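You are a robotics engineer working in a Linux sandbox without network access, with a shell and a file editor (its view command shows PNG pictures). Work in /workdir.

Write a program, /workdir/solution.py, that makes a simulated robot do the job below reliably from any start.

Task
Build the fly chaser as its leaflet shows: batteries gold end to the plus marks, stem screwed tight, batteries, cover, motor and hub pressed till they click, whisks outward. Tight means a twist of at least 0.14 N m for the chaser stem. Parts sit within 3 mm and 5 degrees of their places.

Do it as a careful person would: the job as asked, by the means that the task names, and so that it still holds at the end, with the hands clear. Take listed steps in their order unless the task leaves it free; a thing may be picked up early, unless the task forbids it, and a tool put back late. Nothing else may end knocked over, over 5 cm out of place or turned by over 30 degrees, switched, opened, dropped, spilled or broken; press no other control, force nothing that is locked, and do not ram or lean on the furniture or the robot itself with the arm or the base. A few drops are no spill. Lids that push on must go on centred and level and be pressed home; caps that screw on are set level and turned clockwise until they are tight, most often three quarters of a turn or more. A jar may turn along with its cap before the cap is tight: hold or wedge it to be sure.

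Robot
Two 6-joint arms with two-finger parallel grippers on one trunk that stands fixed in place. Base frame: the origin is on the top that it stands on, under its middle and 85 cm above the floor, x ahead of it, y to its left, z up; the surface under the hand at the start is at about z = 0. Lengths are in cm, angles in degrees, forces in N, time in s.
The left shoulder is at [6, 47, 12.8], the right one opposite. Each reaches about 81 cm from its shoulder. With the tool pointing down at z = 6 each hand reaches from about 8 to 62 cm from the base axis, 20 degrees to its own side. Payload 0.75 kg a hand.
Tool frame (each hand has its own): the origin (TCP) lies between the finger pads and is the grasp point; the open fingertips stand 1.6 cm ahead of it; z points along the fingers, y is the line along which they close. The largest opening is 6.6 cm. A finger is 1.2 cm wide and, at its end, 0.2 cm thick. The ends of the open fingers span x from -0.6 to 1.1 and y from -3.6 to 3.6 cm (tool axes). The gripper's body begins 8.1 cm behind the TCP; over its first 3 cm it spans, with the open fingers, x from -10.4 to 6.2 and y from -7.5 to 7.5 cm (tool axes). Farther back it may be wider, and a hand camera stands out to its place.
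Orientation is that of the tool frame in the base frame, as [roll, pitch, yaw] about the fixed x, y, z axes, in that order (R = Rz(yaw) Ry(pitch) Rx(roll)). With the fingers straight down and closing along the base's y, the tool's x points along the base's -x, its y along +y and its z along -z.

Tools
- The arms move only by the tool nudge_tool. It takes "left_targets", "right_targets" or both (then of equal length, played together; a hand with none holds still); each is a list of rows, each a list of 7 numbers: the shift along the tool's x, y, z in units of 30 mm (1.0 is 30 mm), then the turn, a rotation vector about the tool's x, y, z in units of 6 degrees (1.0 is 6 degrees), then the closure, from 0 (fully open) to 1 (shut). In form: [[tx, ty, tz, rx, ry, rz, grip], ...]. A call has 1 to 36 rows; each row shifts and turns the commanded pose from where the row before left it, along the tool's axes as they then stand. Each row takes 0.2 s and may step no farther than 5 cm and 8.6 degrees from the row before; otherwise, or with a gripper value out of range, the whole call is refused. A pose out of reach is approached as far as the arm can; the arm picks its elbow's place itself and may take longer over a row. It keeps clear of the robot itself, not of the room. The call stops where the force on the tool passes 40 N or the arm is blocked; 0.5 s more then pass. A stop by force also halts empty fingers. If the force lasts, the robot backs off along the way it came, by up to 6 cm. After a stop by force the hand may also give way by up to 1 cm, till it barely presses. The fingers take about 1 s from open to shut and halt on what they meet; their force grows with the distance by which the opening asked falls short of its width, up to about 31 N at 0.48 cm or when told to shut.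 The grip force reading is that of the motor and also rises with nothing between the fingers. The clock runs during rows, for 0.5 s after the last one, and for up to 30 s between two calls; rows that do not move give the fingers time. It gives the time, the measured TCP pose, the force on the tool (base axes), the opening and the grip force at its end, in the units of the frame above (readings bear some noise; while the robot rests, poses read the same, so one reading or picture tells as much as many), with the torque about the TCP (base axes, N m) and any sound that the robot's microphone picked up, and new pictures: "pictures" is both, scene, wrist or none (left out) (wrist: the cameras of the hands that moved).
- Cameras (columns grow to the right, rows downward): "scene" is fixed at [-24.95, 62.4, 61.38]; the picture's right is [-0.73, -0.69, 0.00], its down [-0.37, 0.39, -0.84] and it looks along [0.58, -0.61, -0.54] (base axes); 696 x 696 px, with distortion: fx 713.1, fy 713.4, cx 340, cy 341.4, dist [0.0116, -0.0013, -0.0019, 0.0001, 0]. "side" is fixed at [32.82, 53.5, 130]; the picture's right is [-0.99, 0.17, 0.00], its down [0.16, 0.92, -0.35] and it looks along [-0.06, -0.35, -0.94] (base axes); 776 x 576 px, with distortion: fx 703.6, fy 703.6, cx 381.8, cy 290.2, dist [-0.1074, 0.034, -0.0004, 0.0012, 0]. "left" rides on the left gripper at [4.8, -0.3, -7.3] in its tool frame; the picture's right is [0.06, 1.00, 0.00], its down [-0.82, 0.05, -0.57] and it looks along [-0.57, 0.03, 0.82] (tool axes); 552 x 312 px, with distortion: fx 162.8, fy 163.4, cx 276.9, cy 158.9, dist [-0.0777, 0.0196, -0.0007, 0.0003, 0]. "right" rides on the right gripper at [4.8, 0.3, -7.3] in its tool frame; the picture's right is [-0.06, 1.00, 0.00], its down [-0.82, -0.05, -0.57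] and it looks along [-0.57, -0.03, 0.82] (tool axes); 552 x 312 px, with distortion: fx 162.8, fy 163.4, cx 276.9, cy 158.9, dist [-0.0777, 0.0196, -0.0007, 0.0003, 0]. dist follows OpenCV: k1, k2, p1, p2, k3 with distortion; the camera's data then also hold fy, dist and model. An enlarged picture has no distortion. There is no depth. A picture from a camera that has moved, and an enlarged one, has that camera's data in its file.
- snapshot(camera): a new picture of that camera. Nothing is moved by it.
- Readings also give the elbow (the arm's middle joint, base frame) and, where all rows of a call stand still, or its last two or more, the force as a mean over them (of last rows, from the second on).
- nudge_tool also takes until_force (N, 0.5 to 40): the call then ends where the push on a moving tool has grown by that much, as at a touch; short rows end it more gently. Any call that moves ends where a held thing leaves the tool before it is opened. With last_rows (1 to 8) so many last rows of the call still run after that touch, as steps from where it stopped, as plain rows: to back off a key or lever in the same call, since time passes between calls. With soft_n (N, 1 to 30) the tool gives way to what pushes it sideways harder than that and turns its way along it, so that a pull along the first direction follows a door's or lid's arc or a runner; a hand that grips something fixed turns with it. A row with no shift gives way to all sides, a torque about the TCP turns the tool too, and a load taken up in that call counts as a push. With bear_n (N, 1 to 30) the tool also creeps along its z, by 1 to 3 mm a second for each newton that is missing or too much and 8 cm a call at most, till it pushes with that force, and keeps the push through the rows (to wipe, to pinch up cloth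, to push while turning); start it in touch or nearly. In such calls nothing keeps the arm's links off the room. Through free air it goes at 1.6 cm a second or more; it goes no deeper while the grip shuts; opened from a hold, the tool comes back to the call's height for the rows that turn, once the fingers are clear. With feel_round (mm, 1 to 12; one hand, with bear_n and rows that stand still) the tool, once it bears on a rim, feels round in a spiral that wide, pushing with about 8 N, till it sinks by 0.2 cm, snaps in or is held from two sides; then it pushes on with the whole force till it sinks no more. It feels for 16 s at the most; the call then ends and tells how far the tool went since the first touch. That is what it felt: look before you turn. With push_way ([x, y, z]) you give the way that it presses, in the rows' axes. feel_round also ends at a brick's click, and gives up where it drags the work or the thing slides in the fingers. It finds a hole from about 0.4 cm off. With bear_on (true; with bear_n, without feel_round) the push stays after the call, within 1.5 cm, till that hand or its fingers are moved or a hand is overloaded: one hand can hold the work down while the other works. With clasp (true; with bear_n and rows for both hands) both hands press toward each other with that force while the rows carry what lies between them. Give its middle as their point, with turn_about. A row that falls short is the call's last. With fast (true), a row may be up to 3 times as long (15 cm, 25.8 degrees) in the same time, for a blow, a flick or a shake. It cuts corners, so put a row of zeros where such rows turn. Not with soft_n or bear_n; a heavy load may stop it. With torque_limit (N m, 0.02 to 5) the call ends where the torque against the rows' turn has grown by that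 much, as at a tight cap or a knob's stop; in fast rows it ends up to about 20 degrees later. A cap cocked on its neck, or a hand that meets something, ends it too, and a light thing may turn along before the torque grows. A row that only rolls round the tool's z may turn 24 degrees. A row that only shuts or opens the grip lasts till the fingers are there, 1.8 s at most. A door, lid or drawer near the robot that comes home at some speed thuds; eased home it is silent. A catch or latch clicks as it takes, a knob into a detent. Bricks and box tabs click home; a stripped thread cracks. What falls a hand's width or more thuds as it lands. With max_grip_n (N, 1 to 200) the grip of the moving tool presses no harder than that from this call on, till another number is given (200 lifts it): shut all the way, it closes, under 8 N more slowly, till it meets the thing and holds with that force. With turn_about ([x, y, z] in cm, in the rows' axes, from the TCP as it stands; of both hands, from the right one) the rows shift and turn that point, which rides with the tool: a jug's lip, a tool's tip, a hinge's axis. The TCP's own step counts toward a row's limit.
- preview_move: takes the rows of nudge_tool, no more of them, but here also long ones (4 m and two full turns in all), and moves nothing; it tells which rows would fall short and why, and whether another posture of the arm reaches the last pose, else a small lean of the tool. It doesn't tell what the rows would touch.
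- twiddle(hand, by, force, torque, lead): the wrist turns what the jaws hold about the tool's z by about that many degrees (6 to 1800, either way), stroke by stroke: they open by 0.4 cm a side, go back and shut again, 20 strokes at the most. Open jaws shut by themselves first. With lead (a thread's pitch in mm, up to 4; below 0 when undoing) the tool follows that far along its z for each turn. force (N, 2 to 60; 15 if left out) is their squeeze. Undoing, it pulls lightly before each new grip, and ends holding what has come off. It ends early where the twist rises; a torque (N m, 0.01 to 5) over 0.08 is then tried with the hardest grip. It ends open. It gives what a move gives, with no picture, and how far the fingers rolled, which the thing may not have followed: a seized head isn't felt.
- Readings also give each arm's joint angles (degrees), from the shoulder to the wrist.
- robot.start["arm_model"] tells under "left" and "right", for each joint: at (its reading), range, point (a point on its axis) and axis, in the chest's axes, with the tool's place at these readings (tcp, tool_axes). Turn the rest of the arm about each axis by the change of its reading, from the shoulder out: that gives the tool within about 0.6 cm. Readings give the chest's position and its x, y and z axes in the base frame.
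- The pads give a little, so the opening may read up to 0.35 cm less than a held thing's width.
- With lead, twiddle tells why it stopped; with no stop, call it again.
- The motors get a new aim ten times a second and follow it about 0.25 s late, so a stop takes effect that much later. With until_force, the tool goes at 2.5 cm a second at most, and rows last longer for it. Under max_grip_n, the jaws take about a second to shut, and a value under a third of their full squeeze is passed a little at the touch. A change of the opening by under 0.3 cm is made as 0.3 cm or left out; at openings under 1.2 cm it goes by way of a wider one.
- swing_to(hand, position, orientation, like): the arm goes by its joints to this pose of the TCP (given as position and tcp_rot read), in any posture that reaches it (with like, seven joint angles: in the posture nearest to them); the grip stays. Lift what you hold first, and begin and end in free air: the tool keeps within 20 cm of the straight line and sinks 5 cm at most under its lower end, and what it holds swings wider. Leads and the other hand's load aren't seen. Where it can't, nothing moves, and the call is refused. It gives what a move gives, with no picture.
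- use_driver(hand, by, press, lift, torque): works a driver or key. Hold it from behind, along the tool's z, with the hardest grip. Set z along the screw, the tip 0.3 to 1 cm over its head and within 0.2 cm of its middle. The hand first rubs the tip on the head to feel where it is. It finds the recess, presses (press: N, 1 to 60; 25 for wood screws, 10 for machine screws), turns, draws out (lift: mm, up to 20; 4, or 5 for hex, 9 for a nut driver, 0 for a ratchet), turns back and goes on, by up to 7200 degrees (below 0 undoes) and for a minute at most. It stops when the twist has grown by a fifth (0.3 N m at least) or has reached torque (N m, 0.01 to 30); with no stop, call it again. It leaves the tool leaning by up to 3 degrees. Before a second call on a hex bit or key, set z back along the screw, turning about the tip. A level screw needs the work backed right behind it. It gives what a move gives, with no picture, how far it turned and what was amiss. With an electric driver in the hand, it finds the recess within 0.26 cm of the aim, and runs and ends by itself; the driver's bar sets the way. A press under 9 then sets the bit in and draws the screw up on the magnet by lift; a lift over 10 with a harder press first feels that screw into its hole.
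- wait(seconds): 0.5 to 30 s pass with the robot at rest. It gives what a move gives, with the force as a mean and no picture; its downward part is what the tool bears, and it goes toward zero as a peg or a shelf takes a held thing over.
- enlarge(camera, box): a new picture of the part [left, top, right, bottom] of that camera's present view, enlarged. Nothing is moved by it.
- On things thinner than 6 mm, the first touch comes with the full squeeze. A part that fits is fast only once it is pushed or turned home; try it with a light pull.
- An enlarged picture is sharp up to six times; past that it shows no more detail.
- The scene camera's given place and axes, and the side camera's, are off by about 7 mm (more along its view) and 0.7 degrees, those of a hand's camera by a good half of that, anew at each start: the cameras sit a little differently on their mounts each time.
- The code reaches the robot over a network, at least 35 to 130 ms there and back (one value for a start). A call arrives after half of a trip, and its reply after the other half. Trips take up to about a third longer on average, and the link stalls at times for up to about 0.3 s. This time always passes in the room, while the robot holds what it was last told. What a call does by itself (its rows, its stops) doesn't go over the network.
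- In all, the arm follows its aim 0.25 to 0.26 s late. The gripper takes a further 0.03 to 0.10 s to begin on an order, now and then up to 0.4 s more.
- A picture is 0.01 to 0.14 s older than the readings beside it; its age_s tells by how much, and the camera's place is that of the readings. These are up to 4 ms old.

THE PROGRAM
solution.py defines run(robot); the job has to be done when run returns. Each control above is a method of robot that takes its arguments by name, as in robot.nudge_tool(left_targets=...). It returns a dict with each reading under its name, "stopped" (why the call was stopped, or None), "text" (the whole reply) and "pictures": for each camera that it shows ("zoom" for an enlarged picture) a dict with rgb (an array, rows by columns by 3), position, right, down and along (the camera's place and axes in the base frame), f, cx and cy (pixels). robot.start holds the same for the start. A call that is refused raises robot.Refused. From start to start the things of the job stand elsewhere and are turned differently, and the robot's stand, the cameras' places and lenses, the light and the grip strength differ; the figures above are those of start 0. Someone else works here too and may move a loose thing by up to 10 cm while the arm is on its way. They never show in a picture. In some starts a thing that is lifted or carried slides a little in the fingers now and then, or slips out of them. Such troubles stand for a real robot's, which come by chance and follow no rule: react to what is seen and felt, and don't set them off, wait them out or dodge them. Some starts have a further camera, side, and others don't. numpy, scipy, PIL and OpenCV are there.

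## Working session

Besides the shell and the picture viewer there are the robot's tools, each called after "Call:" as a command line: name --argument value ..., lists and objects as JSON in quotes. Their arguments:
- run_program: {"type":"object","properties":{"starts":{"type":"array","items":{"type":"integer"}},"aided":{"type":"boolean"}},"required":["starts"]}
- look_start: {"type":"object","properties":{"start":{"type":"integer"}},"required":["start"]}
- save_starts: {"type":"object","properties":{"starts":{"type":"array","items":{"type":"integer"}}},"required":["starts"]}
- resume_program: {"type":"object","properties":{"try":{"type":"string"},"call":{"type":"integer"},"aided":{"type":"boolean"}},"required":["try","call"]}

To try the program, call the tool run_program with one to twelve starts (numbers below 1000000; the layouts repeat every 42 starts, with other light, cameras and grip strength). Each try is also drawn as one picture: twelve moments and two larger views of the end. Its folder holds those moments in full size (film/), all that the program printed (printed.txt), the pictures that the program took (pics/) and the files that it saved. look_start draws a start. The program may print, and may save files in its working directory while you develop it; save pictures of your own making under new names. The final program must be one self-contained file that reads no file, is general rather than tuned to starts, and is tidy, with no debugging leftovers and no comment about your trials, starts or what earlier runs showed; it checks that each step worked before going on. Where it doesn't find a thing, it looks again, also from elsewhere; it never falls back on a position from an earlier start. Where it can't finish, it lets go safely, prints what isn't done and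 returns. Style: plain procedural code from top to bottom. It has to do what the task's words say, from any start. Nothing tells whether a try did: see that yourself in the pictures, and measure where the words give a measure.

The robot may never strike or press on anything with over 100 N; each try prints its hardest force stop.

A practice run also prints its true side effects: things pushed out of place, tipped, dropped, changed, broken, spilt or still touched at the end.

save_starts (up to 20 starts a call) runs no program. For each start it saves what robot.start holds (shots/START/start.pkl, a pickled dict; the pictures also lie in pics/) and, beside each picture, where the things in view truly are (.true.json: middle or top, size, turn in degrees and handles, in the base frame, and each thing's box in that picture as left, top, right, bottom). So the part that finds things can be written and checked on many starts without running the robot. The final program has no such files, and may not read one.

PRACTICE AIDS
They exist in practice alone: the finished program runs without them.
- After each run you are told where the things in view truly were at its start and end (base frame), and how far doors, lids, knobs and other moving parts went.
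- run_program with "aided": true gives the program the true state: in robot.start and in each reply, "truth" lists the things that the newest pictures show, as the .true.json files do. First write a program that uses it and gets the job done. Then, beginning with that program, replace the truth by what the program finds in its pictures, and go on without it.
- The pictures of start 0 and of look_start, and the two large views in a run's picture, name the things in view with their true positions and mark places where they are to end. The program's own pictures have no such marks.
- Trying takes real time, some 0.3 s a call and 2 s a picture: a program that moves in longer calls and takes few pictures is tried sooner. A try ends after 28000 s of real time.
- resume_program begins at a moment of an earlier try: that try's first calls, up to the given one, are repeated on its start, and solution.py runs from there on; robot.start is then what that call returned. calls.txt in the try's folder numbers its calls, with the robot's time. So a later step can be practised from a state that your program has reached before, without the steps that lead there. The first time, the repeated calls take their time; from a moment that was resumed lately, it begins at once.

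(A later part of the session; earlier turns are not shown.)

```bash
cd /workdir && cat src/j_hold.py
```

```text
# ---------------------------------------------------------------------------
# Taking and holding parts
# ---------------------------------------------------------------------------

def holder():
    return next((hand for hand in HANDS if state[hand]['held'] is not None), None)


def free_hand(point):
    """The empty hand that is nearest to a point."""
    return min(HANDS, key=lambda hand: (state[hand]['held'] is not None, norm(SHOULDER[hand] - point)))


def chaser():
    """The base and what sits on it."""
    return [body for body in state['things'] if body['name'] == 'base' or body.get('trust')]


def put(body, T):
    """Gives a thing a new pose.  The pieces of the chaser move together, but motor and hub turn only what is on them."""
    change, slide = T @ inv(body['T']), shift(T[:3, 3] - body['T'][:3, 3])
    level = body['T'][2, 3] if body['name'] in ('motor', 'hub') else -np.inf
    for piece in chaser() if any(body is piece for piece in chaser()) else [body]:
        piece['T'] = (change if piece['T'][2, 3] >= level else slide) @ piece['T']


def two_views(hand, body, steepness=(40, 85), most_hidden=0.35):
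    """Close-ups of a part from two sides, and not along it if it is long."""
    spans, views = np.ptp(body['shape']['points'], axis=0), []
    length = body['T'][:3, spans.argmax()] if spans.max() > 2.5 * np.median(spans) else None
    grip(hand, FULL_OPENING)
    for _ in range(2):
        views.append(look_at(hand, skin_of(body), solid_things(body), views, np.add((12, 18), 0.6 * spans.max()),
                             steepness, 2.2, length, most_hidden))
    return views


def best_fit(views, body, poses, doubt, reach, stands_for=None):
    """Fits a body from where it is thought to be and from other poses, and keeps the best.  Returns how well that matches."""
    trials = [dict(body, T=T) for T in [body['T'], *poses]]
    for trial, step in product(trials, (reach, 7)):
        trial['match'] = refine(views, trial, step, doubt, stands_for)
    body.update(max(trials, key=lambda trial: merit(trial) + 0.08 * abs(trial['proof']) * (trial is trials[0])))
    return body['match']


def likeliest(found):
    return [T for _, T in sorted(found, key=lambda guess: -guess[0])[:3]]


def askew(views, shape, poses, heights):
    """The likeliest of these poses, each of which may lie a little aside and at these heights."""
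    return likeliest(search(views, shape, poses, np.vstack([disc_of(1.5, 0.3) + z * Z for z in heights]), 0.2))


def fit_lying(views, body):
    """A copy of a part that is fitted to close-ups, or None if it does not show.

    It may lie level, be cocked in its seat or be propped up on something.  Only its handle tells which way up the
    cover is, and without it any white card looks much like it."""
    name, part = body['name'], dict(body)
    lying = find_near(views, name, middle_of(body), 2.0, PARTS[name]['rests'], body)
    poses = [lying['T']] if lying else []
    if body.get('trust'):
        cocked = [body['T'] @ turn(by) for by in product((-10, 0, 10), range(-24, 25, 8), (-10, 0, 10))]
        poses += askew(views, body['shape'], cocked, (-0.5, 0, 0.5, 1))
    if best_fit(views, part, poses, (0.5, 5), 14, body) < 0.65 and not body.get('trust'):
        middle = shift(middle_of(part))
        tipped = [middle @ turn(by) @ inv(middle) @ part['T'] for by in product(*[range(-24, 25, 12)] * 2, [0])]
        best_fit(views, part, askew(views, body['shape'], tipped, np.arange(-2, 2.1, 0.5)), (0.5, 5), 14, body)
    if name == 'cover' and not body.get('trust'):
        flipped = dict(part, T=part['T'] @ shift(2.31 * Z) @ turn(180 * X))
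        best_fit(views, flipped, [], (0.5, 5), 14, body)
        part = max(part, flipped, key=lambda trial: merit(trial) * (1 + 0.02 * trial['T'][2, 2]))
    note('lying', part['match'])  # debug
    return part if part['match'] > (0.4 if name != 'cover' else 0.45 if part['T'][2, 2] > 0.5 else 0.55) else None


def inspect(body, target):
    """Looks at a part closely and finds its pose afresh, and those of its neighbours, the target's last.  False if it is not there.

    What carries a part high up is right under it, even if it does not show."""
    hand, board = free_hand(middle_of(body)), named('board')[0]
    park(OTHER[hand])
    views = two_views(hand, body)
    part = fit_lying(views, body)
    if part is None:
        return False
    note(vs(part))  # debug
    skin, slide = carried(part['T'], part['shape']['skin']), shift(*(part['T'] - body['T'])[:2, 3], 0)
    body['T'] = part['T']
    for other in things_but(body, *chaser()) + [target]:
        trial, poses = dict(other), [slide @ other['T']] if body.get('trust') and other is target else []
        if other['name'] in (*PARTS, 'board') and clearance(skin, [other]).min() < 3:
            poses += askew(views, other['shape'], poses, (0,)) if other['name'] == 'base' else []
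            if best_fit(views, trial, poses, (0.25, 0.02 if other is board else 1), 12, other) > 0.45 and trial['seen'] > 50:
                note('  by', other['name'], trial['match'], gap(other['T'], trial['T']))  # debug
                put(other, trial['T'])
            elif poses and other['name'] != 'base':
                put(other, poses[0])
    body['T'] = part['T']
    lowest = min(corners_of(body), key=lambda corner: corner[2])
    level = min(board['T'][2, 3], lowest[2] - BOARD_Z * lies_over('board', lowest, 0.5))
    board['T'][2, 3] = named('table')[0]['T'][2, 3] = np.clip(level, -0.5, 0.5)
    return True


def fit_held(hand, views, leeway, pivots, wary):
    """Finds how a part sits in the fingers; it may have slid between them or pivoted about their tips.

    A round part is taken not to have spun.  False if it does not show; where the part seems to have moved far,
    it has to match better by a wary amount."""
    body, T = state[hand]['held'], tool(hand)
    part, pinch = dict(body), T @ shift(0.2, 0, 1.2)
    poses = [pinch @ turn(pivot * Y) @ inv(pinch) @ body['T'] for pivot in range(-pivots, pivots + 1, 5)]
    poses = likeliest(search(views, body['shape'], poses, disc_of(2.0, 0.2, (T[:3, 0], T[:3, 2])), 0.15 + leeway / 2))
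    match = best_fit(views, part, poses, (np.add((0.2, 0, 0.2), leeway), (3, 5, 3), T[:3, :3]), 20, body)
    spin = body['shape']['spin']
    part['T'] = part['T'] @ turn(spin * (rotvec(inv(part['T']) @ body['T']) @ spin))
    note('held', match, gap(inv(T) @ body['T'], inv(T) @ part['T']))  # debug
    shows = match > 0.32 + wary * ramp(norm(skin_of(part) - skin_of(body)).max(), 0.5, 2)
    if shows:
        body.update(T=part['T'], in_hand=inv(T) @ part['T'])
    return shows


def measure_from_aside(hand):
    """Finds how a part sits in the fingers with the camera of the other hand."""
    body = state[hand]['held']
    if not fit_held(hand, two_views(OTHER[hand], body, (-20, 85), 0.6), 0.4, 90, 0.08):
        raise Trouble(f"the {body['name']} does not show in the fingers")


def measure_held(hand):
    """Finds how a part sits in the fingers, with the hand's own camera if that shows it."""
    skin = skin_of(state[hand]['held'])
    near = norm(skin - tool(hand)[:3, 3]) < 6
    if not fit_held(hand, [close_up(hand, points, 1.5) for points in ([skin] if near.all() else [skin[near], skin])], 0.1, 40, 0.3):
        measure_from_aside(hand)
        park(OTHER[hand])


def clear_posture(hand, T, away, near=None):
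    """The posture with most room about it that the tool comes to from a pose by a straight and free way."""
    joints, fars = joints_for(hand, T, near), np.arange(2, 13)
    postures = joints_for(hand, np.array([shift(far * away) @ T for far in fars]), joints)
    postures = postures[np.cumprod((joint_room(postures) > 1) & (abs(postures - joints).max(1) < 60)) > 0]
    if not len(postures):
        raise NoWay('the place is out of reach')
    bodies = obstacles(hand)
    for balls, least in ((HAND_BALLS, 0.8), (tool_balls(hand)[FINGERS:], 0.3)):
        room = room_at(hand, postures, bodies, balls)
        postures = postures[np.cumprod((room > least) | (np.diff(room, prepend=room[0]) > -0.05)) > 0]
    room, fars = room_at(hand, postures, bodies), fars[:len(postures)]
    return postures[np.argmax(np.minimum(room, 2.2) - 0.03 * fars - 0.4 * np.maximum(BACK_OFF - fars, 0))]


def approach(hand, T, away):
    """Travels to where the tool can glide to a pose against a way."""
    travel(hand, clear_posture(hand, T, away))


def withdraw(hand, away):
    """Glides along a way till the arm has room about it."""
    with suppress(NoWay):
        glide(hand, tool_at(hand, clear_posture(hand, tool(hand), away, posture(hand))), 1.0)


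def reach_for(body, plan):
    """Brings a hand to a grasp, having checked on the way in that the part is where it was seen.  Returns the pose aimed at."""
    hand, T = plan['hand'], body['T'] @ plan['reach']
    state['tried'].append(T)
    grip(hand, plan['open'])
    approach(hand, T, -T[:3, 2])
    glide(hand, T @ shift(-3.2 * Z))
    skin, check = skin_of(body), dict(body)
    view = close_up(hand, skin[norm(skin - T[:3, 3]) < 7], 1.2)
    for reach in (24, 8):
        match = refine([view], check, reach, (0.2, 1.5), body)
    note('hover', match, check['seen'], gap(body['T'], check['T']))  # debug
    change, sight = gap(T, check['T'] @ plan['reach']), unit((T - view['T'])[:3, 3])
    change[:3] += sight * (np.clip(change[:3] @ sight, -0.3, 0.3) - change[:3] @ sight)
    change[3:] /= max(norm(change[3:]) / 2.5, 1)
    if match < 0.34 or norm(change[:3]) > 0.8:
        raise Trouble(f"the {body['name']} is not where it was seen")
    T = moved(T, change)
    settle(hand, T @ shift(-1.8 * Z))
    if creep(hand, T, 1.5 * Z, T[:3, 2], 0.12, 2.2, 4) > 0.4:
        raise Trouble(f"the fingers do not get at the {body['name']}")
    return T


def take(body, plan):
    hand, T = plan['hand'], reach_for(body, plan)
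    in_hand = shift(gap(np.eye(4), inv(tool(hand)) @ T)[:3] * [1, 0, 1]) @ inv(plan['grasp'])
    grip(hand, 0)
    note('shut', opening(hand), state['reading'][hand + '_grip_force'])  # debug
    if not 0.96 * plan['width'] - 0.33 < opening(hand) < plan['width'] + 0.3:
        grip(hand, plan['open'])
        raise Trouble(f"the fingers missed the {body['name']}")
    state['tried'].pop()
    state[OTHER[hand]]['held'], state[hand]['held'], state['clicks'] = None, body, 0
    body.update(T=tool(hand) @ in_hand, in_hand=in_hand, width=plan['width'], seats=plan['seats'], tries=0)


def let_go(hand, spare=0.9):
    """Opens the fingers a little and draws them back."""
    state[hand]['held'] = None
    grip(hand, opening(hand) + spare)
    withdraw(hand, -tool(hand)[:3, 2])


def way_up(hand):
    """Straight up, unless a slant keeps the gripper's body from rubbing along something, or the fingers along an appliance."""
    ways = unit([(x, y, 1.5) for x, y in product((0, -1, 1), repeat=2)] + [-tool(hand)[:3, 2]])
    balls = carried(np.array([[shift(far * way) @ tool(hand) for far in (1, 2, 4, 7)] for way in ways]), hand_balls(opening(hand)))
    room = np.minimum(clearance(balls[:, :, FINGERS:], obstacles(hand), 1).min(2), clearance(balls, named('scale') + named('printer'), 1).min(2))
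    return ways[np.argmax(room.mean(1) + 2 * ways[:, 2])]


def pick_up(body, goals):
    plan = choose_pick(body, goals)
    if np.isinf(plan['cost']):
        raise NoWay(f"no grasp brings the {body['name']} to its place")
    note('plan', plan['hand'], plan['way'], plan['cost'], plan['grasp'][:3, 3], (body['T'] @ plan['reach'])[:3, 2], plan['width'], plan['open'] - plan['width'], 'lean' * (not np.allclose(plan['grasp'], plan['reach'])))  # debug
    park(OTHER[plan['hand']])
    take(body, plan)
    withdraw(plan['hand'], way_up(plan['hand']))


def hand_over(giver, meeting):
    """The other hand looks at the held part and takes it, and the giver draws back."""
    taker, body = OTHER[giver], state[giver]['held']
    note('meet', meeting['cost'], meeting['grasp'][:3, 3], meeting['grasp'][:3, 2])  # debug
    park(taker)
    travel(giver, meeting['posture'])
    planned = body['in_hand'] @ meeting['grasp']
    for measure in (measure_held, measure_from_aside):
        measure(giver)
        change = gap(planned, body['in_hand'] @ meeting['grasp'])
        T, bodies = (body['T'] @ meeting['grasp'])[None], things_but(body) + [arm_body(giver)]
        far = norm(change[:3]) > 0.6 or norm(change[3:]) > 6
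        if far and np.isinf(work_costs(taker, T, -T[:, :3, 2], meeting['open'], bodies, 0.3)[0]):
            raise Trouble(f"the {body['name']} has slid in the fingers")
    take(body, meeting)
    let_go(giver, 1.3)
    park(giver)


def hold_of(hand):
    body = state[hand]['held']
    return dict(hand=hand, grasp=inv(body['in_hand']), width=body['width'], seats=body['seats'])


def lay_down(hand, place=None):
    """Lays the held part on a place, or on any free one."""
    body = state[hand]['held']
    if place is None:
        place = cheapest(lay_places(hold_of(hand), body)).get('place')
    if place is None:
        raise NoWay(f"there is no place to lay the {body['name']} down")
    note('lay', place[:3, 3], place[:3, 2])  # debug
    park(OTHER[hand])
    approach(hand, place @ inv(body['in_hand']), Z)
    try:
        measure_held(hand)
    except Trouble:
        if holder() is None:
            raise
    T = place @ inv(body['in_hand'])
    settle(hand, shift(1.2 * Z) @ T)
    creep(hand, shift(-0.3 * Z) @ T, 1.5 * Z, -Z, 1, 1.0, 2)
    let_go(hand)
```

```bash
cd /workdir && cat src/e_move.py
```

```text
# ---------------------------------------------------------------------------
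# Moving.  Poses and postures are the true ones: the readings plus the offsets found by calibration.
# ---------------------------------------------------------------------------

STICTION = np.array([0.24, 0.58, 0.46, 0.12, 0.08, 0.3])
STIFFNESS = np.array([1.2, 3.7, 3.2, 1.1, 1.3, 0.4])
NIMBLE = np.array([0.1, 0.08, 0.2, 1, 1, 0])
DOWN = rot(180 * Y)
HOME = {hand: joints_for(hand, pose(DOWN, (24, 0.8 * SHOULDER[hand][1], 30))) for hand in HANDS}
# Ever freer tries at a route: how many postures on the way, how far a held part may rise, and the clearance to keep.
ROUTE_STAGES = ((0, 3, 2.8), (50, 3, 2.8), (80, 7, 2.8), (100, 12, 2.8), (120, np.inf, 2.8), (160, np.inf, 2.0), (250, np.inf, 1.3))
state = {}


class Trouble(Exception):
    """A step did not work."""


class NoWay(Trouble):
    """A move was not begun, as no way was found for it."""


def begin(robot):
    state.clear()
    state.update(robot=robot, reading=robot.start, stirred=False, doubt=0, clicks=0, latched=0, things=[], empty=[], tried=[],
                 random=np.random.default_rng(0))
    for hand in HANDS:
        state[hand] = dict(offsets=np.zeros(6), seat=MOUNTS[hand], mount=MOUNTS[hand], closure=0.0, held=None, command=None,
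                           way=np.zeros(6), came_from=None)


def read_tool(hand):
    reading = state['reading']
    return pose(Rotation.from_euler('xyz', reading[hand + '_tcp_rot'], degrees=True).as_matrix(), reading[hand + '_position'])


def read_joints(hand):
    """The joint readings, sharpened by the finer reading of the tool's place."""
    joints = np.delete(state['reading'][hand + '_joint angles'], 2)
    miss = read_tool(hand)[:3, 3] - tool_at(hand, joints)[:3, 3]
    return joints + np.linalg.lstsq(jacobian(hand, joints)[:3], miss, rcond=0.05)[0]


def jacobian(hand, joints, point=(0, 0, 0)):
    """The shift of a point on the tool, and the tool's turn, per degree of each joint."""
    T = tool_at(hand, joints) @ shift(point)
    return np.column_stack([gap(T, near @ shift(point)) for near in tool_at(hand, joints + 0.01 * np.eye(6))]) / 0.01


def posture(hand):
    return read_joints(hand) + state[hand]['offsets']


def tool(hand):
    return tool_at(hand, posture(hand))


def opening(hand):
    return state['reading'][hand + '_opening']


def listen(reply):
    """Counts the push fits that snap home, less those that pop out again: for the part in work, and for all."""
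    heard = reply.get('heard') or ''
    change = heard.count('snap') - heard.count('pop')
    state.update(clicks=max(state['clicks'] + change, 0), latched=state['latched'] + change)
    return reply


def call(control, commands=None, may_stop=False, **arguments):
    """Uses a control of the robot and keeps the readings, the arms' commands and the places of held things up to date."""
    before, commands = {hand: read_joints(hand) for hand in HANDS}, commands or {}
    try:
        reply = listen(getattr(state['robot'], control)(**arguments))
    except state['robot'].Refused as refusal:
        raise NoWay(f'the robot refused: {refusal}')
    stopped = reply['stopped'] or next((key for key in reply if 'out of reach' in key), '')
    state.update(reading=reply, stirred=control != 'wait')
    if reply['stopped'] or reply.get('heard'): note(control, extra(reply))  # debug
    for hand in HANDS:
        arm, went = state[hand], read_joints(hand) - before[hand]
        arm['way'] = np.where(abs(went) > 0.12, np.sign(went), arm['way'])
        arm['command'] = None if stopped else commands.get(hand, arm['command'])
        if hand in commands:
            arm['came_from'] = before[hand] + arm['offsets'] if 'force' in stopped and not may_stop else None
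    for hand in HANDS:
        body = state[hand]['held']
        if body is not None:
            was, body['T'] = body['T'], tool(hand) @ body['in_hand']
            if opening(hand) < body['width'] - 0.7 or f'({hand} hand): the held thing left' in stopped:
                state[hand]['held'], body['slipped'] = None, [was, body['T']]
                raise Trouble(f"the {body['name']} slipped out of the fingers")
    if stopped and not may_stop:
        raise Trouble(stopped.split(';')[0])
    return reply


def sag(hand, joints):
    """How far the arm's weight pulls each joint off its command."""
    return 1.18 * jacobian(hand, joints, -HAND_LENGTH * Z)[2] + 1.05 * jacobian(hand, joints)[2] * [0, 0, 0, 1, 1, 0]


def swing(hand, joints):
    """Goes to a posture along a straight line in joint space; by rows where the robot might choose another posture."""
    now = posture(hand)
    command = joints - state[hand]['offsets'] + sag(hand, joints) + STICTION * np.clip(joints - now, -1, 1)
    T = tool_at(hand, command)
    if min(joints[4], now[4]) > 10 and abs(joints[3]) < 100:
        with suppress(NoWay):
            return call('swing_to', {hand: command}, hand=hand, position=T[:3, 3].tolist(), like=np.insert(command, 2, 0).tolist(),
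                        orientation=Rotation.from_matrix(T[:3, :3]).as_euler('xyz', degrees=True).tolist())
    poses = tool_at(hand, np.linspace(command_of(hand), command, 13))
    count = int(12 * max(max(norm(step[:3]) / 3.5, norm(step[3:]) / 7) for step in map(gap, poses, poses[1:]))) + 2
    for commands in np.array_split(np.linspace(command_of(hand), command, count + 1)[1:], count // 36 + 1):
        send(hand, commands)


def command_of(hand):
    """The joint angles that the arm is told to hold; after a stop they are the measured ones."""
    if state[hand]['command'] is None:
        state[hand]['command'] = read_joints(hand)
    return state[hand]['command']


def send(hand, commands, **options):
    """Runs through commanded joint angles, one row for each."""
    arm = state[hand]
    poses = tool_at(hand, np.vstack([command_of(hand), commands]))
    rows = [[*(D[:3, 3] / 3).tolist(), *(rotvec(D) / 6).tolist(), arm['closure']] for D in inv(poses[:-1]) @ poses[1:]]
    arm['way'] = np.clip(arm['way'] + (commands[-1] - arm['command']) / STICTION, -1, 1)
    return call('nudge_tool', {hand: commands[-1]}, pictures='none', **{hand + '_targets': rows}, **options)


def follow(hand, postures, **options):
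    """Follows postures closely: each joint's command leads by its stiction in the way that it is going."""
    arm = state[hand]
    now = last = posture(hand)
    way, commands = arm['way'], []
    for joints in postures:
        going = abs(joints - last) > 0.08
        way, last = np.where(going, np.sign(joints - last), way), np.where(going, joints, last)
        commands.append(command_of(hand) + joints - now + STICTION * (way - arm['way']))
    return send(hand, np.array(commands), **options)


def lean(hand, force, point, rows=4):
    """Adds a force, in N, to what a point on the tool presses with: each joint is strained by its share."""
    torques = np.degrees(force @ jacobian(hand, posture(hand), point)[:3]) / 100
    return send(hand, command_of(hand) + np.linspace(0, torques / STIFFNESS, rows + 1)[1:], may_stop=True)


def relax(hand):
    """Takes the strain out of an arm that presses or pulls."""
    if state[hand]['command'] is not None:
        joints = read_joints(hand)
        send(hand, np.linspace(state[hand]['command'], joints + sag(hand, joints), 5)[1:], may_stop=True)
        state[hand]['way'] = np.zeros(6)


def line_of(A, B, pace):
    """Evenly spaced poses from A, which is left out, to B."""
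    step = gap(A, B)
    count = int(min(max(norm(step[:3]) / pace, norm(step[3:]) / 6), 35)) + 1
    return np.array([moved(A, step * k / count) for k in range(1, count + 1)])


def glide(hand, T, pace=1.5, **options):
    """Moves the tool along a straight line, by so many cm a row; only the fingers and what they hold may meet things."""
    postures = joints_for(hand, line_of(tool(hand), T, pace), posture(hand))
    if not ((postures > LOWEST) & (postures < HIGHEST) & (postures[:, 2:3] > 15)).all():
        raise NoWay('the way is out of reach')
    room = room_at(hand, np.vstack([posture(hand), postures]), obstacles(hand), HAND_BALLS)
    if room.min() < 0.6: note('tight', room)  # debug
    if room.min() < min(room[0] - 0.5, 0):
        raise NoWay(f'something is in the way of the {hand} hand')
    return follow(hand, postures, **options)


def miss_of(hand, T, point):
    return gap(tool(hand) @ shift(point), T @ shift(point))


def settle(hand, T, point=(0, 0, 0), within=0.15):
    """Glides to a pose and makes up for what the soft joints fall short by."""
    glide(hand, T, 0.8)
    for _ in range(3):
        miss = miss_of(hand, T, point)
        if norm(miss[:3]) < 2 * within and norm(miss[3:]) < 0.9:
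            break
        follow(hand, [joints_for(hand, T, posture(hand))])


def force_on(hand):
    return np.array(state['reading'][hand + '_force'])


def steering(hand, point, way, by):
    """The turns of the light joints that shift a point on the tool by so much across a way."""
    J = (np.eye(3) - np.outer(way, way)) @ jacobian(hand, posture(hand), point)[:3]
    return NIMBLE * np.linalg.lstsq(J * NIMBLE, by, rcond=0.01)[0]


def creep(hand, T, point, way, within, most=0.8, tries=8):
    """Inches along a way till a point on the tool is as far as at pose T, while the light wrist joints steer it.

    The command runs only so many cm ahead of the tool, and no farther once the tool bears on something;
    so many more steps may only steer.  Returns by how much the point falls short."""
    across, lead, idle = np.eye(3) - np.outer(way, way), 0.0, force_on(hand)
    miss = miss_of(hand, T, point)[:3]
    while tries > 0 and (miss @ way > 0.08 or norm(across @ miss) > within):
        bearing = (idle - force_on(hand)) @ way > 5 + 4 * most
        stride = 0.2 if miss @ way > 0.08 and lead < most and not bearing else 0.0
        step = np.linalg.solve(jacobian(hand, posture(hand), point), np.r_[stride * way, 0, 0, 0])
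        if norm(across @ miss) > 0.06 or not stride:
            step += steering(hand, point, way, 0.6 * unit(across @ miss) * min(norm(across @ miss), 0.3))
        trace.append((round(miss @ way * 100), *(across @ miss * 100)[:2].round().astype(int).tolist(), (idle - force_on(hand)) @ way))  # debug
        send(hand, [command_of(hand) + step])
        before, miss = miss, miss_of(hand, T, point)[:3]
        lead, tries = max(lead + stride + (miss - before) @ way, 0), tries - (0.1 if stride else 2 if bearing else 1)
    note('creep', *['%d:%d,%d/%d' % t for t in trace], miss); trace.clear()  # debug
    return miss @ way


def grip(hand, width):
    arm = state[hand]
    arm['closure'] = float(np.clip(1 - width / FULL_OPENING, 0, 1))
    return call('nudge_tool', pictures='none', **{hand + '_targets': [[0.0] * 6 + [arm['closure']]]})


def things_but(*left_out):
    return [body for body in state['things'] if not any(body is other for other in left_out)]


def arm_body(hand):
    return dict(balls=arm_balls(hand, posture(hand), hand_balls(opening(hand))))


def obstacles(hand, *left_out):
    return things_but(state[hand]['held'], *left_out) + [arm_body(OTHER[hand])]


def tool_balls(hand):
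    balls, held = hand_balls(opening(hand)), state[hand]['held']
    return balls if held is None else np.vstack([balls, carried(held['in_hand'], held['shape']['skin'])])


def room_at(hand, postures, bodies, balls=None):
    """The clearance of the arm, and of what it holds, at postures."""
    return clearance(arm_balls(hand, postures, tool_balls(hand) if balls is None else balls), bodies).min(-1)


def least_rooms(hand, ends, bodies, balls):
    """The clearance that each of the arm's balls has to keep between postures, however little another ball has at them."""
    return np.minimum(clearance(arm_balls(hand, ends, balls), bodies).min(0) - 0.3, 0.7)


def strides(hand, a, b, length):
    """How many pieces a joint move must be cut into for no part of the arm to go farther than a length in each."""
    return int(abs(b - a) @ [0.9, 0.9, 0.7, 0.3, 0.4, 0.22] / length) + 1


def ways_out(hand, joints, count):
    """Random postures that hold the tool above where this one does, turned alike."""
    T = np.tile(tool_at(hand, joints), (count, 1, 1))
    T[:, :3, 3] += state['random'].uniform((-0.4, -0.4, 1), (0.4, 0.4, 1), (count, 3)) * state['random'].uniform(2, 24, (count, 1))
    return joints_for(hand, T, joints)


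def wriggle(hand, joints):
    """Postures that lead by small steps from the open to one that lies in a tight place."""
    bodies, balls, random = obstacles(hand), tool_balls(hand), state['random']
    nodes, parents, rooms = joints[None], np.zeros(1, int), room_at(hand, joints[None], bodies, balls)
    least = least_rooms(hand, nodes, bodies, balls)
    for _ in range(70):
        if rooms.max() > 3.5:
            break
        poses = tool_at(hand, nodes)
        picks = np.argsort(-rooms - 0.15 * norm((poses - poses[0])[:, :3, 3]) - random.uniform(0, 2, len(nodes)))[:30].repeat(5)
        steps = joints_for(hand, np.array([moved(T, random.normal(0, (1, 1, 1, 3, 3, 6))) for T in poses[picks]]), nodes[picks])
        keep = (joint_room(steps) > 3) & (abs(steps - nodes[picks]).max(1) < 20)
        picks, steps = picks[keep], steps[keep]
        each = clearance(arm_balls(hand, np.array([steps, (steps + nodes[picks]) / 2]), balls), bodies).min(0)
        room = each.min(1)
        keep = (room > np.minimum(rooms[picks], 1.4)) & (each > least).all(1)
        nodes, parents, rooms = np.vstack([nodes, steps[keep]]), np.r_[parents, picks[keep]], np.r_[rooms, room[keep]]
    chain = [rooms.argmax()]
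    while chain[-1]:
        chain.append(parents[chain[-1]])
    return nodes[chain]


def route(hand, start, goal):
    """Postures, joined by straight joint moves, that lead clear of everything to the goal; a part is carried as low as can be."""
    bodies, balls = obstacles(hand), tool_balls(hand)
    seeds = np.array([start, goal, (start + goal) / 2, HOME[hand]])
    ends, least = room_at(hand, seeds[:2], bodies, balls), least_rooms(hand, seeds[:2], bodies, balls)
    level = tool_at(hand, seeds[:2])[:, 2, 3].max(initial=10) if state[hand]['held'] is not None else np.inf
    for count, above, margin in ROUTE_STAGES if ends[1] > 0.2 else ():
        vias = np.tile(seeds, (5 * count, 1)) + state['random'].normal((0, -10, 0, 0, 0, 0), (14, 14, 14, 25, 25, 25), (20 * count, 6))
        vias = np.vstack([ways_out(hand, joints, count // 8) for joints in (start, goal)] + [vias])
        x, _, z = tool_at(hand, vias)[:, :3, 3].T
        vias = vias[(joint_room(vias) > 3) & (vias[:, 2] < 140) & (x > 12) & (z > 4) & (z < level + above)][:count]
        nodes = np.vstack([start, goal, vias[room_at(hand, vias, bodies, balls) > margin] if len(vias) else vias])
        cost = cdist(*[nodes * [1, 1, 1, 0.5, 0.6, 0.3]] * 2) + 20
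        free = set()
        for _ in range(150):
            far, before = dijkstra(cost, indices=1, return_predecessors=True)
            if np.isinf(far[0]):
                break
            path = [0]
            while path[-1] != 1:
                path.append(before[path[-1]])
            for a, b in zip(path, path[1:]):
                if (a, b) not in free:
                    way = np.linspace(nodes[a], nodes[b], strides(hand, nodes[a], nodes[b], 3 if ends.min() > 1.3 else 1.5) + 1)
                    places = tool_at(hand, way)[:, :3, 3]
                    needed = np.minimum((ends - 0.3 + 0.15 * cdist(places, tool_at(hand, seeds[:2])[:, :3, 3])).min(1), margin)
                    if places[:, 2].max() > level + above + 1 or (
                            clearance(arm_balls(hand, way, balls), bodies) < np.maximum(needed[:, None], least)).any():
                        cost[a, b] = cost[b, a] = np.inf
                        break
                    free.add((a, b))
            else:
                return nodes[path]
    raise NoWay(f'no free way for the {hand} arm')


def travel(hand, goal):
    """Takes the arm to a posture by a free way."""
    try:
        path = route(hand, posture(hand), goal)
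    except NoWay:
        note('wriggle')  # debug
        if room_at(hand, goal, obstacles(hand)) < 0.2:
            raise
        way_out, way_in = wriggle(hand, posture(hand)), wriggle(hand, goal)
        path = np.vstack([way_out[:0:-1], route(hand, way_out[0], way_in[0]), way_in[1:]])
    for a, b in zip(path, path[1:]):
        places = tool_at(hand, np.linspace(a, b, 9))[:, :3, 3]
        count = int(max(norm(np.diff(places, axis=0)).sum() / 28, (places[[0, -1], 2].min() - places[:, 2].min()) / 2.5)) + 1
        for joints in np.linspace(a, b, count + 1)[1:]:
            swing(hand, joints)


def park(hand):
    """Takes an empty hand out of the way."""
    if state[hand]['held'] is None and abs(posture(hand) - HOME[hand]).max() > 4:
        travel(hand, HOME[hand])
```

```bash
cd /workdir && cat src/k_job.py; cat dev/lib.py; cat dev/x_mot2.py; cat dev/cks.txt; cat dev/full.py
```

```text
# ---------------------------------------------------------------------------
# The job
# ---------------------------------------------------------------------------

STEPS = [(name, seat) for name, joint in JOINTS.items() for seat in joint['seats']]
PRESSES = dict(battery=2, cover=4, motor=4, hub=4)  # the parts that click, and within how many presses they should
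MOST_TROUBLES = 14


def find_missing(views, any_way):
    """Adds the parts that are not known yet; places where a part was sought in vain come last.  Returns whether all are known."""
    for name in ('whisk', 'whisk', 'battery', 'battery', 'motor', 'hub', 'cover', 'stem'):
        if len(named(name)) < len(JOINTS[name]['seats']):
            found = list(islice(candidates(views, name, any_way), 1 + len(state['empty'])))
            found.sort(key=lambda body: sum(norm(middle_of(body) - place) < 1.5 for place in state['empty']))
            state['things'] += found[:1]
    note('found', *[f"{b['name']}{middle_of(b).round()}{b.get('match', 0):.2f}" for b in state['things'] if b['name'] in JOINTS and not b.get('fixed')])  # debug
    return sum(body['name'] in JOINTS for body in state['things']) == len(STEPS)


def take_stock():
    """Calibrates the arms and finds the things on the table, keeping high above what is not known yet."""
    unknown = [zone((x, 90), 90, (0, z), name='unknown') for x, z in ((0, 15), (44, 24), (50, 28))]
    state['things'] = [make_body('table', np.eye(4)), make_body('trunk', np.eye(4))] + unknown
    for hand in HANDS:
        find_mount(hand)
    views = []
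    for attempt in range(4):
        state['doubt'] = attempt
        try:
            if views:
                views += survey()
            else:
                views = calibrate(survey())
                state['things'] += furnish(views)
            if find_missing(views, attempt > 0):
                break
        except Trouble as trouble:
            print(f'survey: {trouble}')
            back_out()
    if not views:
        raise Trouble('the table was not made out')
    state['things'] = things_but(*unknown)


def find_chaser():
    """Finds the chaser afresh from a safe distance, as it may have been moved."""
    base, known = named('base')[0], state['things']
    solids = [(paint, apply(inv(base['T']) @ piece['T'], corners)) for piece in chaser() for paint, corners in piece['shape']['solids']]
    whole, hand, views = dict(name='base', shape=make_shape(solids), T=base['T']), free_hand(base['T'][:3, 3]), []
    try:
        state['things'] = things_but(*chaser()) + [dict(whole, leeway=4)]
        park(OTHER[hand])
        grip(hand, FULL_OPENING)
        for _ in range(2):
            views.append(look_at(hand, skin_of(whole), [], views, (26, 34), (40, 80), 9))
        state['things'] = state['things'][:-1]
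        match = best_fit(views, whole, [slid_pose(views, whole, 11, range(-48, 49, 8))], ((0.6, 0.6, 0.25), (0.7, 0.7, 3)), 14)
    finally:
        state['things'] = known
    note('chaser', match, gap(base['T'], whole['T']))  # debug
    if match > 0.4:
        put(base, whole['T'])


def find_board(views):
    """Finds the board afresh; if it has been moved, so have the loose parts on it."""
    board = named('board')[0]
    found, views = dict(board), best_views(views, skin_of(board), 6)
    match = best_fit(views, found, [slid_pose(views, board, 11, range(-9, 10, 3))], ((2, 2, 0.1), (0.05, 0.05, 4)), 14, board)
    note('board', match, gap(board['T'], found['T']))  # debug
    if match > 0.45 and norm(skin_of(found) - skin_of(board)).max() > 1.5:
        change = found['T'] @ inv(board['T'])
        for body in [body for body in things_but(*chaser()) if body['name'] in JOINTS and lies_over('board', middle_of(body))] + [board]:
            body['T'] = change @ body['T']


def look_again():
    """Surveys the table for the parts that are missing; after several looks in vain, for all loose ones."""
    known = state['things']
    try:
        state['things'] = known + [zone((0, 90), 90, (0, 15), name='unknown')]
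        views = survey()
    finally:
        state['things'] = known
    find_board(views)
    if state['doubt'] % 4 == 3:
        state['things'] = things_but(*[body for body in known if body['name'] in JOINTS and not body.get('fixed')
                                       and refine(best_views(views, skin_of(body), 4), dict(body), 8, (0.3, 3), body) < 0.35])
    find_missing(views, True)


def back_out():
    """Takes the hands, the empty ones first, away from whatever they have met or are near."""
    for hand in sorted(HANDS, key=lambda hand: state[hand]['held'] is not None):
        arm = state[hand]
        with suppress(Trouble):
            way_back = arm['came_from']
            relax(hand)
            if arm['held'] is not None and state['clicks']:
                arm['held']['trust'], arm['held'] = 2, None
            if arm['held'] is None and arm['closure'] == 1:
                grip(hand, opening(hand) + 1)
            if way_back is not None and strides(hand, posture(hand), way_back, 3) > 1:
                swing(hand, way_back)
        with suppress(Trouble):
            if room_at(hand, posture(hand), obstacles(hand)) < 2:
                withdraw(hand, -tool(hand)[:3, 2] if arm['held'] is None else Z)


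def carry_on(hand, target, seats):
    """Takes a held part a step on: into its seat, to the other hand, or to a place where it can be taken better."""
    body, plan = state[hand]['held'], dict(NONE, way='relay')
    measure_held(hand)
    for way, about in WAYS.items():
        if about['cost'] + 8 < plan['cost']:
            step = way_on(hold_of(hand), body, list(target['T'] @ seats), way)
            plan = cheapest([plan, dict(step, way=way, cost=step['cost'] + about['cost'])])
    note('carry', hand, plan['way'], plan['cost'])  # debug
    if plan['way'] == 'direct':
        set_in(hand, target, seats)
    elif plan['way'] == 'relay':
        lay_down(hand, plan.get('place'))
        body['troubles'] = 0
    else:
        hand_over(hand, plan)


def work_on(part, target, seats):
    """Looks at a part that lies or sits somewhere, and takes it or makes it fast.  Returns whether it is home.

    A part that was put in its seat has some trust: it takes two looks to believe that it is not there.
    One that does not click in spite of several presses is taken out and set in anew."""
    name, tries, shows = part['name'], part.get('tries', 0), inspect(part, target)
    aside, above, turned = misfit(part, target, seats[0])
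    fast = part.get('tight') if name == 'stem' else state['clicks'] or part.get('presses', 0) > 8
    entered = shows and aside < (1.2 if fast else 0.45) and above < JOINTS[name]['entry'] - 0.15 and turned < (30 if name == 'whisk' else 12)
    entered = entered and (fast or tries < PRESSES.get(name, np.inf))
    part['trust'] = 2 if entered else max(part.get('trust', 0) - 1, 0)
    part['lost'] = not shows and not part['trust']
    if part['lost'] or part['trust'] == 1:
        raise Trouble(f'the {name} is not where it should be')
    if not entered:
        pick_up(part, list(target['T'] @ seats))
        return False
    part['T'] = nearest_alike(part, target['T'] @ seats[0])
    if (fast or name == 'whisk') and above < 0.2 + 0.05 * tries and turned < (2.5 if name in ('motor', 'hub') else 4) + 0.6 * tries:
        if target['name'] == 'base':
            part['T'] = target['T'] @ seats[0]
        return True
    part['tries'] = tries
    if name == 'stem':
        screw_tight(part)
        find_chaser()
    else:
        press_home(part, target, seats[0])
    part.update(tries=tries + 1, presses=part.get('presses', 0) + 1)
    return False


def next_part(name, place):
    """The loose part of a kind that is in its seat or else nearest to it, unless it gives trouble.

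    If there is none, it is sought on the table, and then in its seat."""
    if all(body.get('fixed') for body in named(name)):
        look_again()
    if all(body.get('fixed') for body in named(name)):
        state['things'].append(make_body(name, shift(0.3 * Z) @ place, trust=1))
    loose = [body for body in named(name) if not body.get('fixed')]
    return min(loose, key=lambda body: (not body.get('trust'), body.get('troubles', 0) // 3, norm(middle_of(body) - place[:3, 3])))


def recover(place):
    """Gets the hands clear after trouble and finds again what may have moved; now and then it lays a held part down.

    A part that slipped out right over its place may have dropped into it, or stayed there."""
    for body in [body for body in state['things'] if 'slipped' in body]:
        if min(norm((T - place)[:3, 3]) for T in body.pop('slipped')) < 4.5:
            body.update(trust=2, T=pose(body['T'][:3, :3], place[:3, 3] + 0.3 * Z))
        else:
            body['lost'] = True
    lost = [body for body in state['things'] if body.get('lost')]
    state.update(things=things_but(*lost), empty=state['empty'] + [middle_of(body) for body in lost])
    back_out()
    stood = middle_of(named('base')[0])
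    with suppress(NoWay):
        find_chaser()
        if holder() is not None and state['doubt'] % 3 == 0:
            lay_down(holder())
    if lost or norm(middle_of(named('base')[0]) - stood) > 3:
        look_again()


def far_socket_first(hub):
    """Numbers the hub's sockets so that the first whisk does not bar the way to the second."""
    whisks = named('whisk')
    if whisks and not any(whisk.get('fixed') for whisk in whisks):
        hub['T'] = max(hub['T'] @ ALIKE['hub'], key=lambda T: min(norm(apply(T, 9 * X) - middle_of(whisk)) for whisk in whisks))


def mount(name, seat):
    """Gets a part home in a seat; after trouble it backs out, looks again and tries other ways."""
    target, part, troubled = named(JOINTS[name]['on'])[0], {}, False
    seats = np.array(hub_seats(target) if name == 'hub' else [seat])
    state.update(doubt=0, clicks=0, empty=[], tried=[])
    if name == 'whisk':
        far_socket_first(target)
    for _ in range(40):
        try:
            if troubled:
                recover(target['T'] @ seat)
                troubled = False
            if holder() is not None:
                carry_on(holder(), target, seats)
            else:
                part = next_part(name, target['T'] @ seat)
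                part.update(fixed=work_on(part, target, seats), seat=seats[0])
                if part['fixed']:
                    note('HOME', name, truth(name)); save_state(name + '_home')  # debug
                    return
            save_state(name)  # debug
        except Trouble as trouble:
            print(f'{name}: {trouble}')
            note('TROUBLE', trouble)  # debug
            troubled, state['doubt'], part['troubles'] = True, state['doubt'] + 1, part.get('troubles', 0) + 1
            part['lost'] = part.get('lost') or part['troubles'] % 4 == 0 and not part.get('trust') and holder() is None
            if state['doubt'] > MOST_TROUBLES:
                break
    raise Trouble(f'the {name} is not home')


def press_popped():
    """If fewer parts are latched than should be, presses those that can be got at, the last one first, till the missing click comes."""
    fitted_parts = [part for part in chaser() if part['name'] in PRESSES]
    for part in sorted(fitted_parts, key=lambda part: -part['T'][2, 3]):
        target, part['tries'], state['clicks'] = named(JOINTS[part['name']]['on'])[0], 0, 0
        try:
            if state['latched'] < len(fitted_parts) and inspect(part, target):
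                press_home(part, target, part['seat'])
        except Trouble as trouble:
            print(f"{part['name']}: {trouble}")
            back_out()
    if state['latched'] < len(fitted_parts):
        print('A part was pressed hard, but its click was not heard.')
    state['latched'] = len(fitted_parts)


def run(robot):
    begin(robot)
    left_to_do = [name for name, _ in STEPS]
    try:
        take_stock()
        save_state('stock')  # debug
        for name, seat in STEPS:
            mount(name, seat)
            press_popped()
            left_to_do.pop(0)
    except Trouble as trouble:
        print(f"Giving up: {trouble}. Not fitted: {', '.join(left_to_do)}.")
    back_out()
    with suppress(Trouble):
        if holder() is not None:
            lay_down(holder())
    for hand in HANDS:
        with suppress(Trouble):
            park(hand)
    verdict()  # debug
"""dev helpers: loads the src modules"""
import glob,pickle,json,time,sys,os
for _f in sorted(glob.glob('/workdir/src/*.py')): exec(compile(open(_f).read(),_f,'exec'))
np.set_printoptions(precision=2,suppress=True,linewidth=200)
def heading(v): return np.degrees(np.arctan2(v[1], v[0]))
_s=open('/workdir/dev/shapes_p.py').read()
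exec(_s[_s.index('def mkview'):])
ALL=pickle.load(open('/workdir/dev/truth.pkl','rb'))
def undist(p):
    K=np.array([[p['f'],0,p['cx']],[0,p['fy'],p['cy']],[0,0,1]]);K2=K.copy();K2[1,1]=p['f']
    return {**p,'rgb':cv2.undistort(p['rgb'],K,np.array(p['dist']),None,K2)}
def start(s): return pickle.load(open(f'/workdir/shots/{s}/start.pkl','rb'))
def crop(v,P,r,n=480):
    px,d=project(v,P);k=n/2/(r*v['f']/d)
    M=np.array([[k,0,n/2-k*px[0]],[0,k,n/2-k*px[1]]])
    return dict(v,rgb=cv2.warpAffine(v['rgb'],M,(n,n),flags=cv2.INTER_CUBIC),f=v['f']*k,c=v['c']*k+M[:,2])
def rd_tool(h,r): return pose(Rotation.from_euler('xyz',r[h+'_tcp_rot'],degrees=True).as_matrix(),r[h+'_position'])
def rd_q(h,r): return np.delete(r[h+'_joint angles'],2)
def tr(things,name): return [t for t in things if t['name']==name]
def room_from_truth(th):
    B=[make_body('table',np.eye(4)),make_body('trunk',np.eye(4))]
    for n,k in(('board','small parts board'),('leaflet','fly chaser leaflet'),('scale','market dial scale')):
        for t in tr(th,k):B.append(make_body(n,pose(rot((t['yaw']+90)*Z),[*t['centre'][:2],0])))
    B.append(make_body('printer',B[2]['T']@shift(26.1,41,0)))
    for t in tr(th,'chaser stem'):B.append(make_body('stem',shift(*t['centre'][:2],.8)))
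    for t in tr(th,'fly chaser base'):B.append(make_body('base',pose(rot(t['yaw']*Z),[*t['centre'][:2],.8])))
    for t in tr(th,'battery cover'):B.append(make_body('cover',pose(rot(t['yaw']*Z),[*t['centre'][:2],.8])))
    return B
def plot(series,xl,yl,w=300,h=220,grid=(1,.5),line=False):
    im=np.full((h,w,3),255,np.uint8);f=lambda x,y:(int((x-xl[0])/(xl[1]-xl[0])*w),int(h-(y-yl[0])/(yl[1]-yl[0])*h))
    for x in np.arange(np.ceil(xl[0]/grid[0]),xl[1]/grid[0])*grid[0]:cv2.line(im,f(x,yl[0]),f(x,yl[1]),(120,)*3 if x==0 else(220,)*3)
    for y in np.arange(np.ceil(yl[0]/grid[1]),yl[1]/grid[1])*grid[1]:cv2.line(im,f(xl[0],y),f(xl[1],y),(120,)*3 if y==0 else(220,)*3)
    for (xs,ys),c in zip(series,[(255,0,0),(0,0,255),(0,160,0),(0,160,200),(200,0,200),(0,0,0)]*9):
        P=[f(x,y) for x,y in zip(xs,ys) if np.isfinite(x+y)]
        for p in P:cv2.circle(im,p,2,c,-1)
        if line and P:cv2.polylines(im,[np.array(P)],False,c)
    return cv2.rectangle(im,(0,0),(w-1,h-1),(0,0,0))
def pack(v): return {**{k:v[k] for k in('hand','joints','f','c','T')},'rgb':v['rgb'].round().clip(0,255).astype(np.uint8),'opening':float(2*v['hiders'][0]['shape']['points'][:,1][v['hiders'][0]['shape']['points'][:,1]>=0].min())}
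def unpack(v):
    v=dict(v,rgb=v['rgb'].astype(np.float32));v['hiders']=[dict(shape=make_shape(finger_solids(v['opening'],HIDDEN)),T=v['T']@inv(state[v['hand']]['mount']))];v['maps']={};v['open']=sight_map(v,[]);return v
def bgr(v): return v['rgb'][...,::-1].clip(0,255).astype(np.uint8)
def truth_of(s):
    A=ALL[s%42];return A
def offline(D):
    class R: pass
    r=R();r.start=dict(pictures=D['start']);begin(r)
    for h in HANDS: state[h]['mount']=state[h]['seat']=D['seat'][h]
TN=dict(base='fly chaser base',battery='chaser battery',cover='battery cover',stem='chaser stem',motor='motor head',hub='red rotor hub',whisk='pink fly whisk',board='small parts board',leaflet='fly chaser leaflet',scale='market dial scale')
def versus(b,th,off=(0,0,0)):
    c=middle_of(b)-off;t=min(tr(th,TN[b['name']]),key=lambda t:norm(c-t['centre']));R=b['T'][:3,:3]
    yaw=heading(R[:,2] if b['name']=='motor' else R[:,0])
    return f"{b['name']:8s} m{b['match']:.2f} d{c-t['centre']} yaw {(yaw-t['yaw']+180)%360-180:.0f} tilt {angle(R[:,2],Z):.0f}/{t['tilt']}"
class Rec:
    """records the replies"""
    def __init__(s,robot,n0=0):
        s.r=robot;s.start=robot.start;s.Refused=robot.Refused;s.n=n0;s.k=0;s.f=None;s.known=robot.start.get('truth',[]);s.put(('start',{},robot.start))
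    def put(s,e):
        if s.f is None or s.f.tell()>30e6:s.f=open(f'rec{s.k or ""}.pkl','wb');s.k+=1
        pickle.dump(e,s.f);s.f.flush()
    def __getattr__(s,name):
        if name[0]=='_':raise AttributeError(name)
        def c(**k):
            s.n+=1
            try:r=getattr(s.r,name)(**k)
            except s.Refused as e:
                s.n-=1;s.put((name,k,str(e)));raise
            if r['pictures']:s.known=r.get('truth',[])
            s.put((name,k,{**r,'pictures':{a:{**b,'rgb':cv2.imencode('.png',b['rgb'],[cv2.IMWRITE_PNG_COMPRESSION,1])[1]} for a,b in r['pictures'].items()}}));return r
        return c
def records(d):
    L=[]
    for p in sorted(glob.glob(d+'/rec*.pkl')):
        f=open(p,'rb')
        while True:
            try:L.append(pickle.load(f))
            except EOFError:break
    return L
def vs(b):
    th=[t for t in getattr(state['robot'],'known',[]) if t['name']==TN[b['name']]]
    return versus(dict(b,shape=SHAPES[b['name']],match=b.get('match',0)),th) if th else f"{b['name']} m{b.get('match',0):.2f}"
class Diverged(BaseException):pass
class Replay:
    class Refused(Exception):pass
    def __init__(s,d,n=0):
        s.L=records(d);s.start=s.L[0][2];s.n=n
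    def __getattr__(s,name):
        if name[0]=='_':raise AttributeError(name)
        def c(**k):
            s.n+=1
            if s.n>=len(s.L) or s.L[s.n][0]!=name:raise Diverged(f'call {s.n}: {name} vs {s.L[s.n][0] if s.n<len(s.L) else None}')
            r=s.L[s.n][2]
            if isinstance(r,str):raise s.Refused(r)
            return {**r,'pictures':{a:{**b,'rgb':cv2.imdecode(b['rgb'],-1)} for a,b in r['pictures'].items()}}
        return c
def layout(d=None): return ALL[int((d or os.getcwd()).split('start')[-1])%42]
def save_state(label):
    n=state['robot'].n
    pickle.dump(dict({k:v for k,v in state.items() if k!='robot'},start=state['robot'].start),open(f'ck_{n:04d}_{label}.pkl','wb'))
def load_state(robot,path):
    S=pickle.load(open(path,'rb'));start=S.pop('start');state.clear();state.update(dict(clicks=0,tried=[],latched=S.get('clicks',0)*(not path.endswith('home.pkl'))+sum(b['name'] in PRESSES for b in S['things'] if b.get('fixed'))),**S,robot=robot)
    for h in HANDS:state[h].setdefault('came_from',None)
    for b in state['things']:
        if b.get('fixed') or b.pop('entered',0):b['trust']=2
        if 'T' in b:b['T']=pose(Rotation.from_matrix(b['T'][:3,:3]).as_matrix(),b['T'][:3,3])
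    robot.start=start
    for b in state['things']:
        if b['name'] in SHAPES:b['shape']=SHAPES[b['name']]
def resume(robot,path):
    n=int(os.path.basename(path).split('_')[1]);r=Rec(robot,n);now=robot.start;load_state(r,path if path[0]=='/' else '/workdir/runs/'+path)
    state['reading']=now if 'left_position' in now else state['reading']
def F(h): return state['reading'][h+'_force']
def sound(r):
    return [l for l in r['text'].split('\n') if any(w in l.lower() for w in('sound','heard','click','thud','crack'))]
def strain(h):
    q=read_joints(h);c=state[h]['command'];r=state['reading']
    W=np.r_[np.array(r.get(h+'_mean force',r[h+'_force']))/100,np.radians(r[h+'_ft_torque'])]
    return f"F{np.round(W[:3]*100)} defl{None if c is None else q-c+sag(h,q)} tau{np.degrees(jacobian(h,q).T@W)}"
_nd=[0]
def dump(views,lines):
    ims=[]
    for v in views:
        im=bgr(v).copy()
        for vv,b,l in lines:
            if vv is v:
                w=pull(v,b,l,1.2)[1];px=project(v,apply(b['T'],l['local']))[0]
                for p,ww in zip(px,w):cv2.circle(im,tuple(np.rint(p*16).astype(int)),18,(0,255,0) if ww>.4 else (255,0,255),-1,cv2.LINE_AA,4)
        ims.append(im)
    _nd[0]+=1;mont(ims,len(ims),f"fit{getattr(state['robot'],'n',0):04d}_{_nd[0]:03d}.jpg",640)
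def extra(r): return {k:v for k,v in r.items() if not k.startswith(('left','right','chest')) and k not in('text','t','truth','pictures','stops so far') and v}
def truth(name): return [(t['centre'],t['yaw'],t['tilt']) for t in getattr(state['robot'],'known',[]) if t['name']==TN[name]]
def verdict():
    with suppress(Exception):
        th=state['robot'].snapshot(camera='scene').get('truth',[])
        note('END',*[f"{n}{t['centre']}/{t['yaw']:.0f}/{t['tilt']}" for n in('base','cover','stem','motor','hub','whisk') for t in tr(th,TN[n])])
def offline_state(path):
    class R: Refused=KeyError;n=0
    load_state(R(),glob.glob('/workdir/runs/'+path)[0])
trace=[]
_log=[None]
def note(*a):
    if _log[0] is None:_log[0]=open('log.txt','w') if '/runs/' in os.getcwd() else sys.stdout
    print(getattr(state.get('robot'),'n',''),*[round(float(x),2) if isinstance(x,(float,np.floating)) else x for x in a],file=_log[0],flush=True)
def extra(r): return {k:(v[:90] if isinstance(v,str) else v) for k,v in r.items() if not k.startswith(('left','right','chest','stopped ')) and k not in('text','t','truth','pictures','stops so far') and v}
DRAW=[False]

run_job=run
def go_on(robot,pat):
    """continues the job from a checkpoint"""
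    resume(robot,glob.glob('/workdir/runs/'+pat)[0])
    done=[b['name'] for b in state['things'] if b.get('fixed')]
    try:
        for name,seat in STEPS:
            if name in done:done.remove(name)
            else:mount(name,seat);press_popped()
    except Trouble as e:print('gave up',e)
    back_out()
    for h in HANDS:park(h)
    verdict()
def view_at(L,n):
    """the view of recorded call n (L without refusals), by the present calibration"""
    k=n
    while 'left_position' not in L[k][2]:k-=1
    state['reading']=L[k][2];hand=L[n][1]['camera'];shot=L[n][2]['pictures']['zoom']
    view = dict(hand=hand, joints=read_joints(hand), f=shot['f'], c=np.array([shot['cx'], shot['cy']]),
                rgb=cv2.GaussianBlur(cv2.imdecode(shot['rgb'],-1).astype(np.float32), (0, 0), 0.7), maps={},
                hiders=[dict(shape=make_shape(finger_solids(opening(hand), HIDDEN))), hand_shape(OTHER[hand])])
    return dict(place_view(view), open=sight_map(view, []))
def good(d): return [e for e in records(d) if not isinstance(e[2],str)]
def stock_views(d):
    """the views that take_stock found the parts in; the state is that at the end of it, without the parts"""
    offline_state(d+'/ck_*_stock.pkl');n=int(glob.glob('/workdir/runs/'+d+'/ck_*_stock.pkl')[0].split('ck_')[1][:4])
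    L=good('/workdir/runs/'+d);V=[]
    for k in range(1,n+1):
        if L[k][0]=='enlarge':
            b=L[k][1]['box']
            if b[2]-b[0] in(300,552) and b[1]==0:V.append(view_at(L,k))
    state['things']=[b for b in state['things'] if b['name'] not in JOINTS]
    return V,L
exec(open('/workdir/dev/lib.py').read())
CK=eval(open('/workdir/dev/cks.txt').read())
def run(robot):
    s=int(os.getcwd().split('start')[-1].split('_')[0].split('/')[0])
    resume(robot,glob.glob('/workdir/runs/'+CK[s])[0])
    try:
        mount('motor',JOINTS['motor']['seats'][0]);press_popped()
    except Trouble as e:print('gave up',e)
    back_out();verdict()
{8463:'076_start8463/ck_0632*',716886:'076_start716886/ck_0840*',8421:'076_start8421/ck_0539*',5103:'071_start5103/ck_0552*',4662:'068_start4662/ck_0798*',5311:'071_start5311/ck_0619*'}
exec(open('/workdir/dev/lib.py').read())
def run(robot): run_job(Rec(robot))
```

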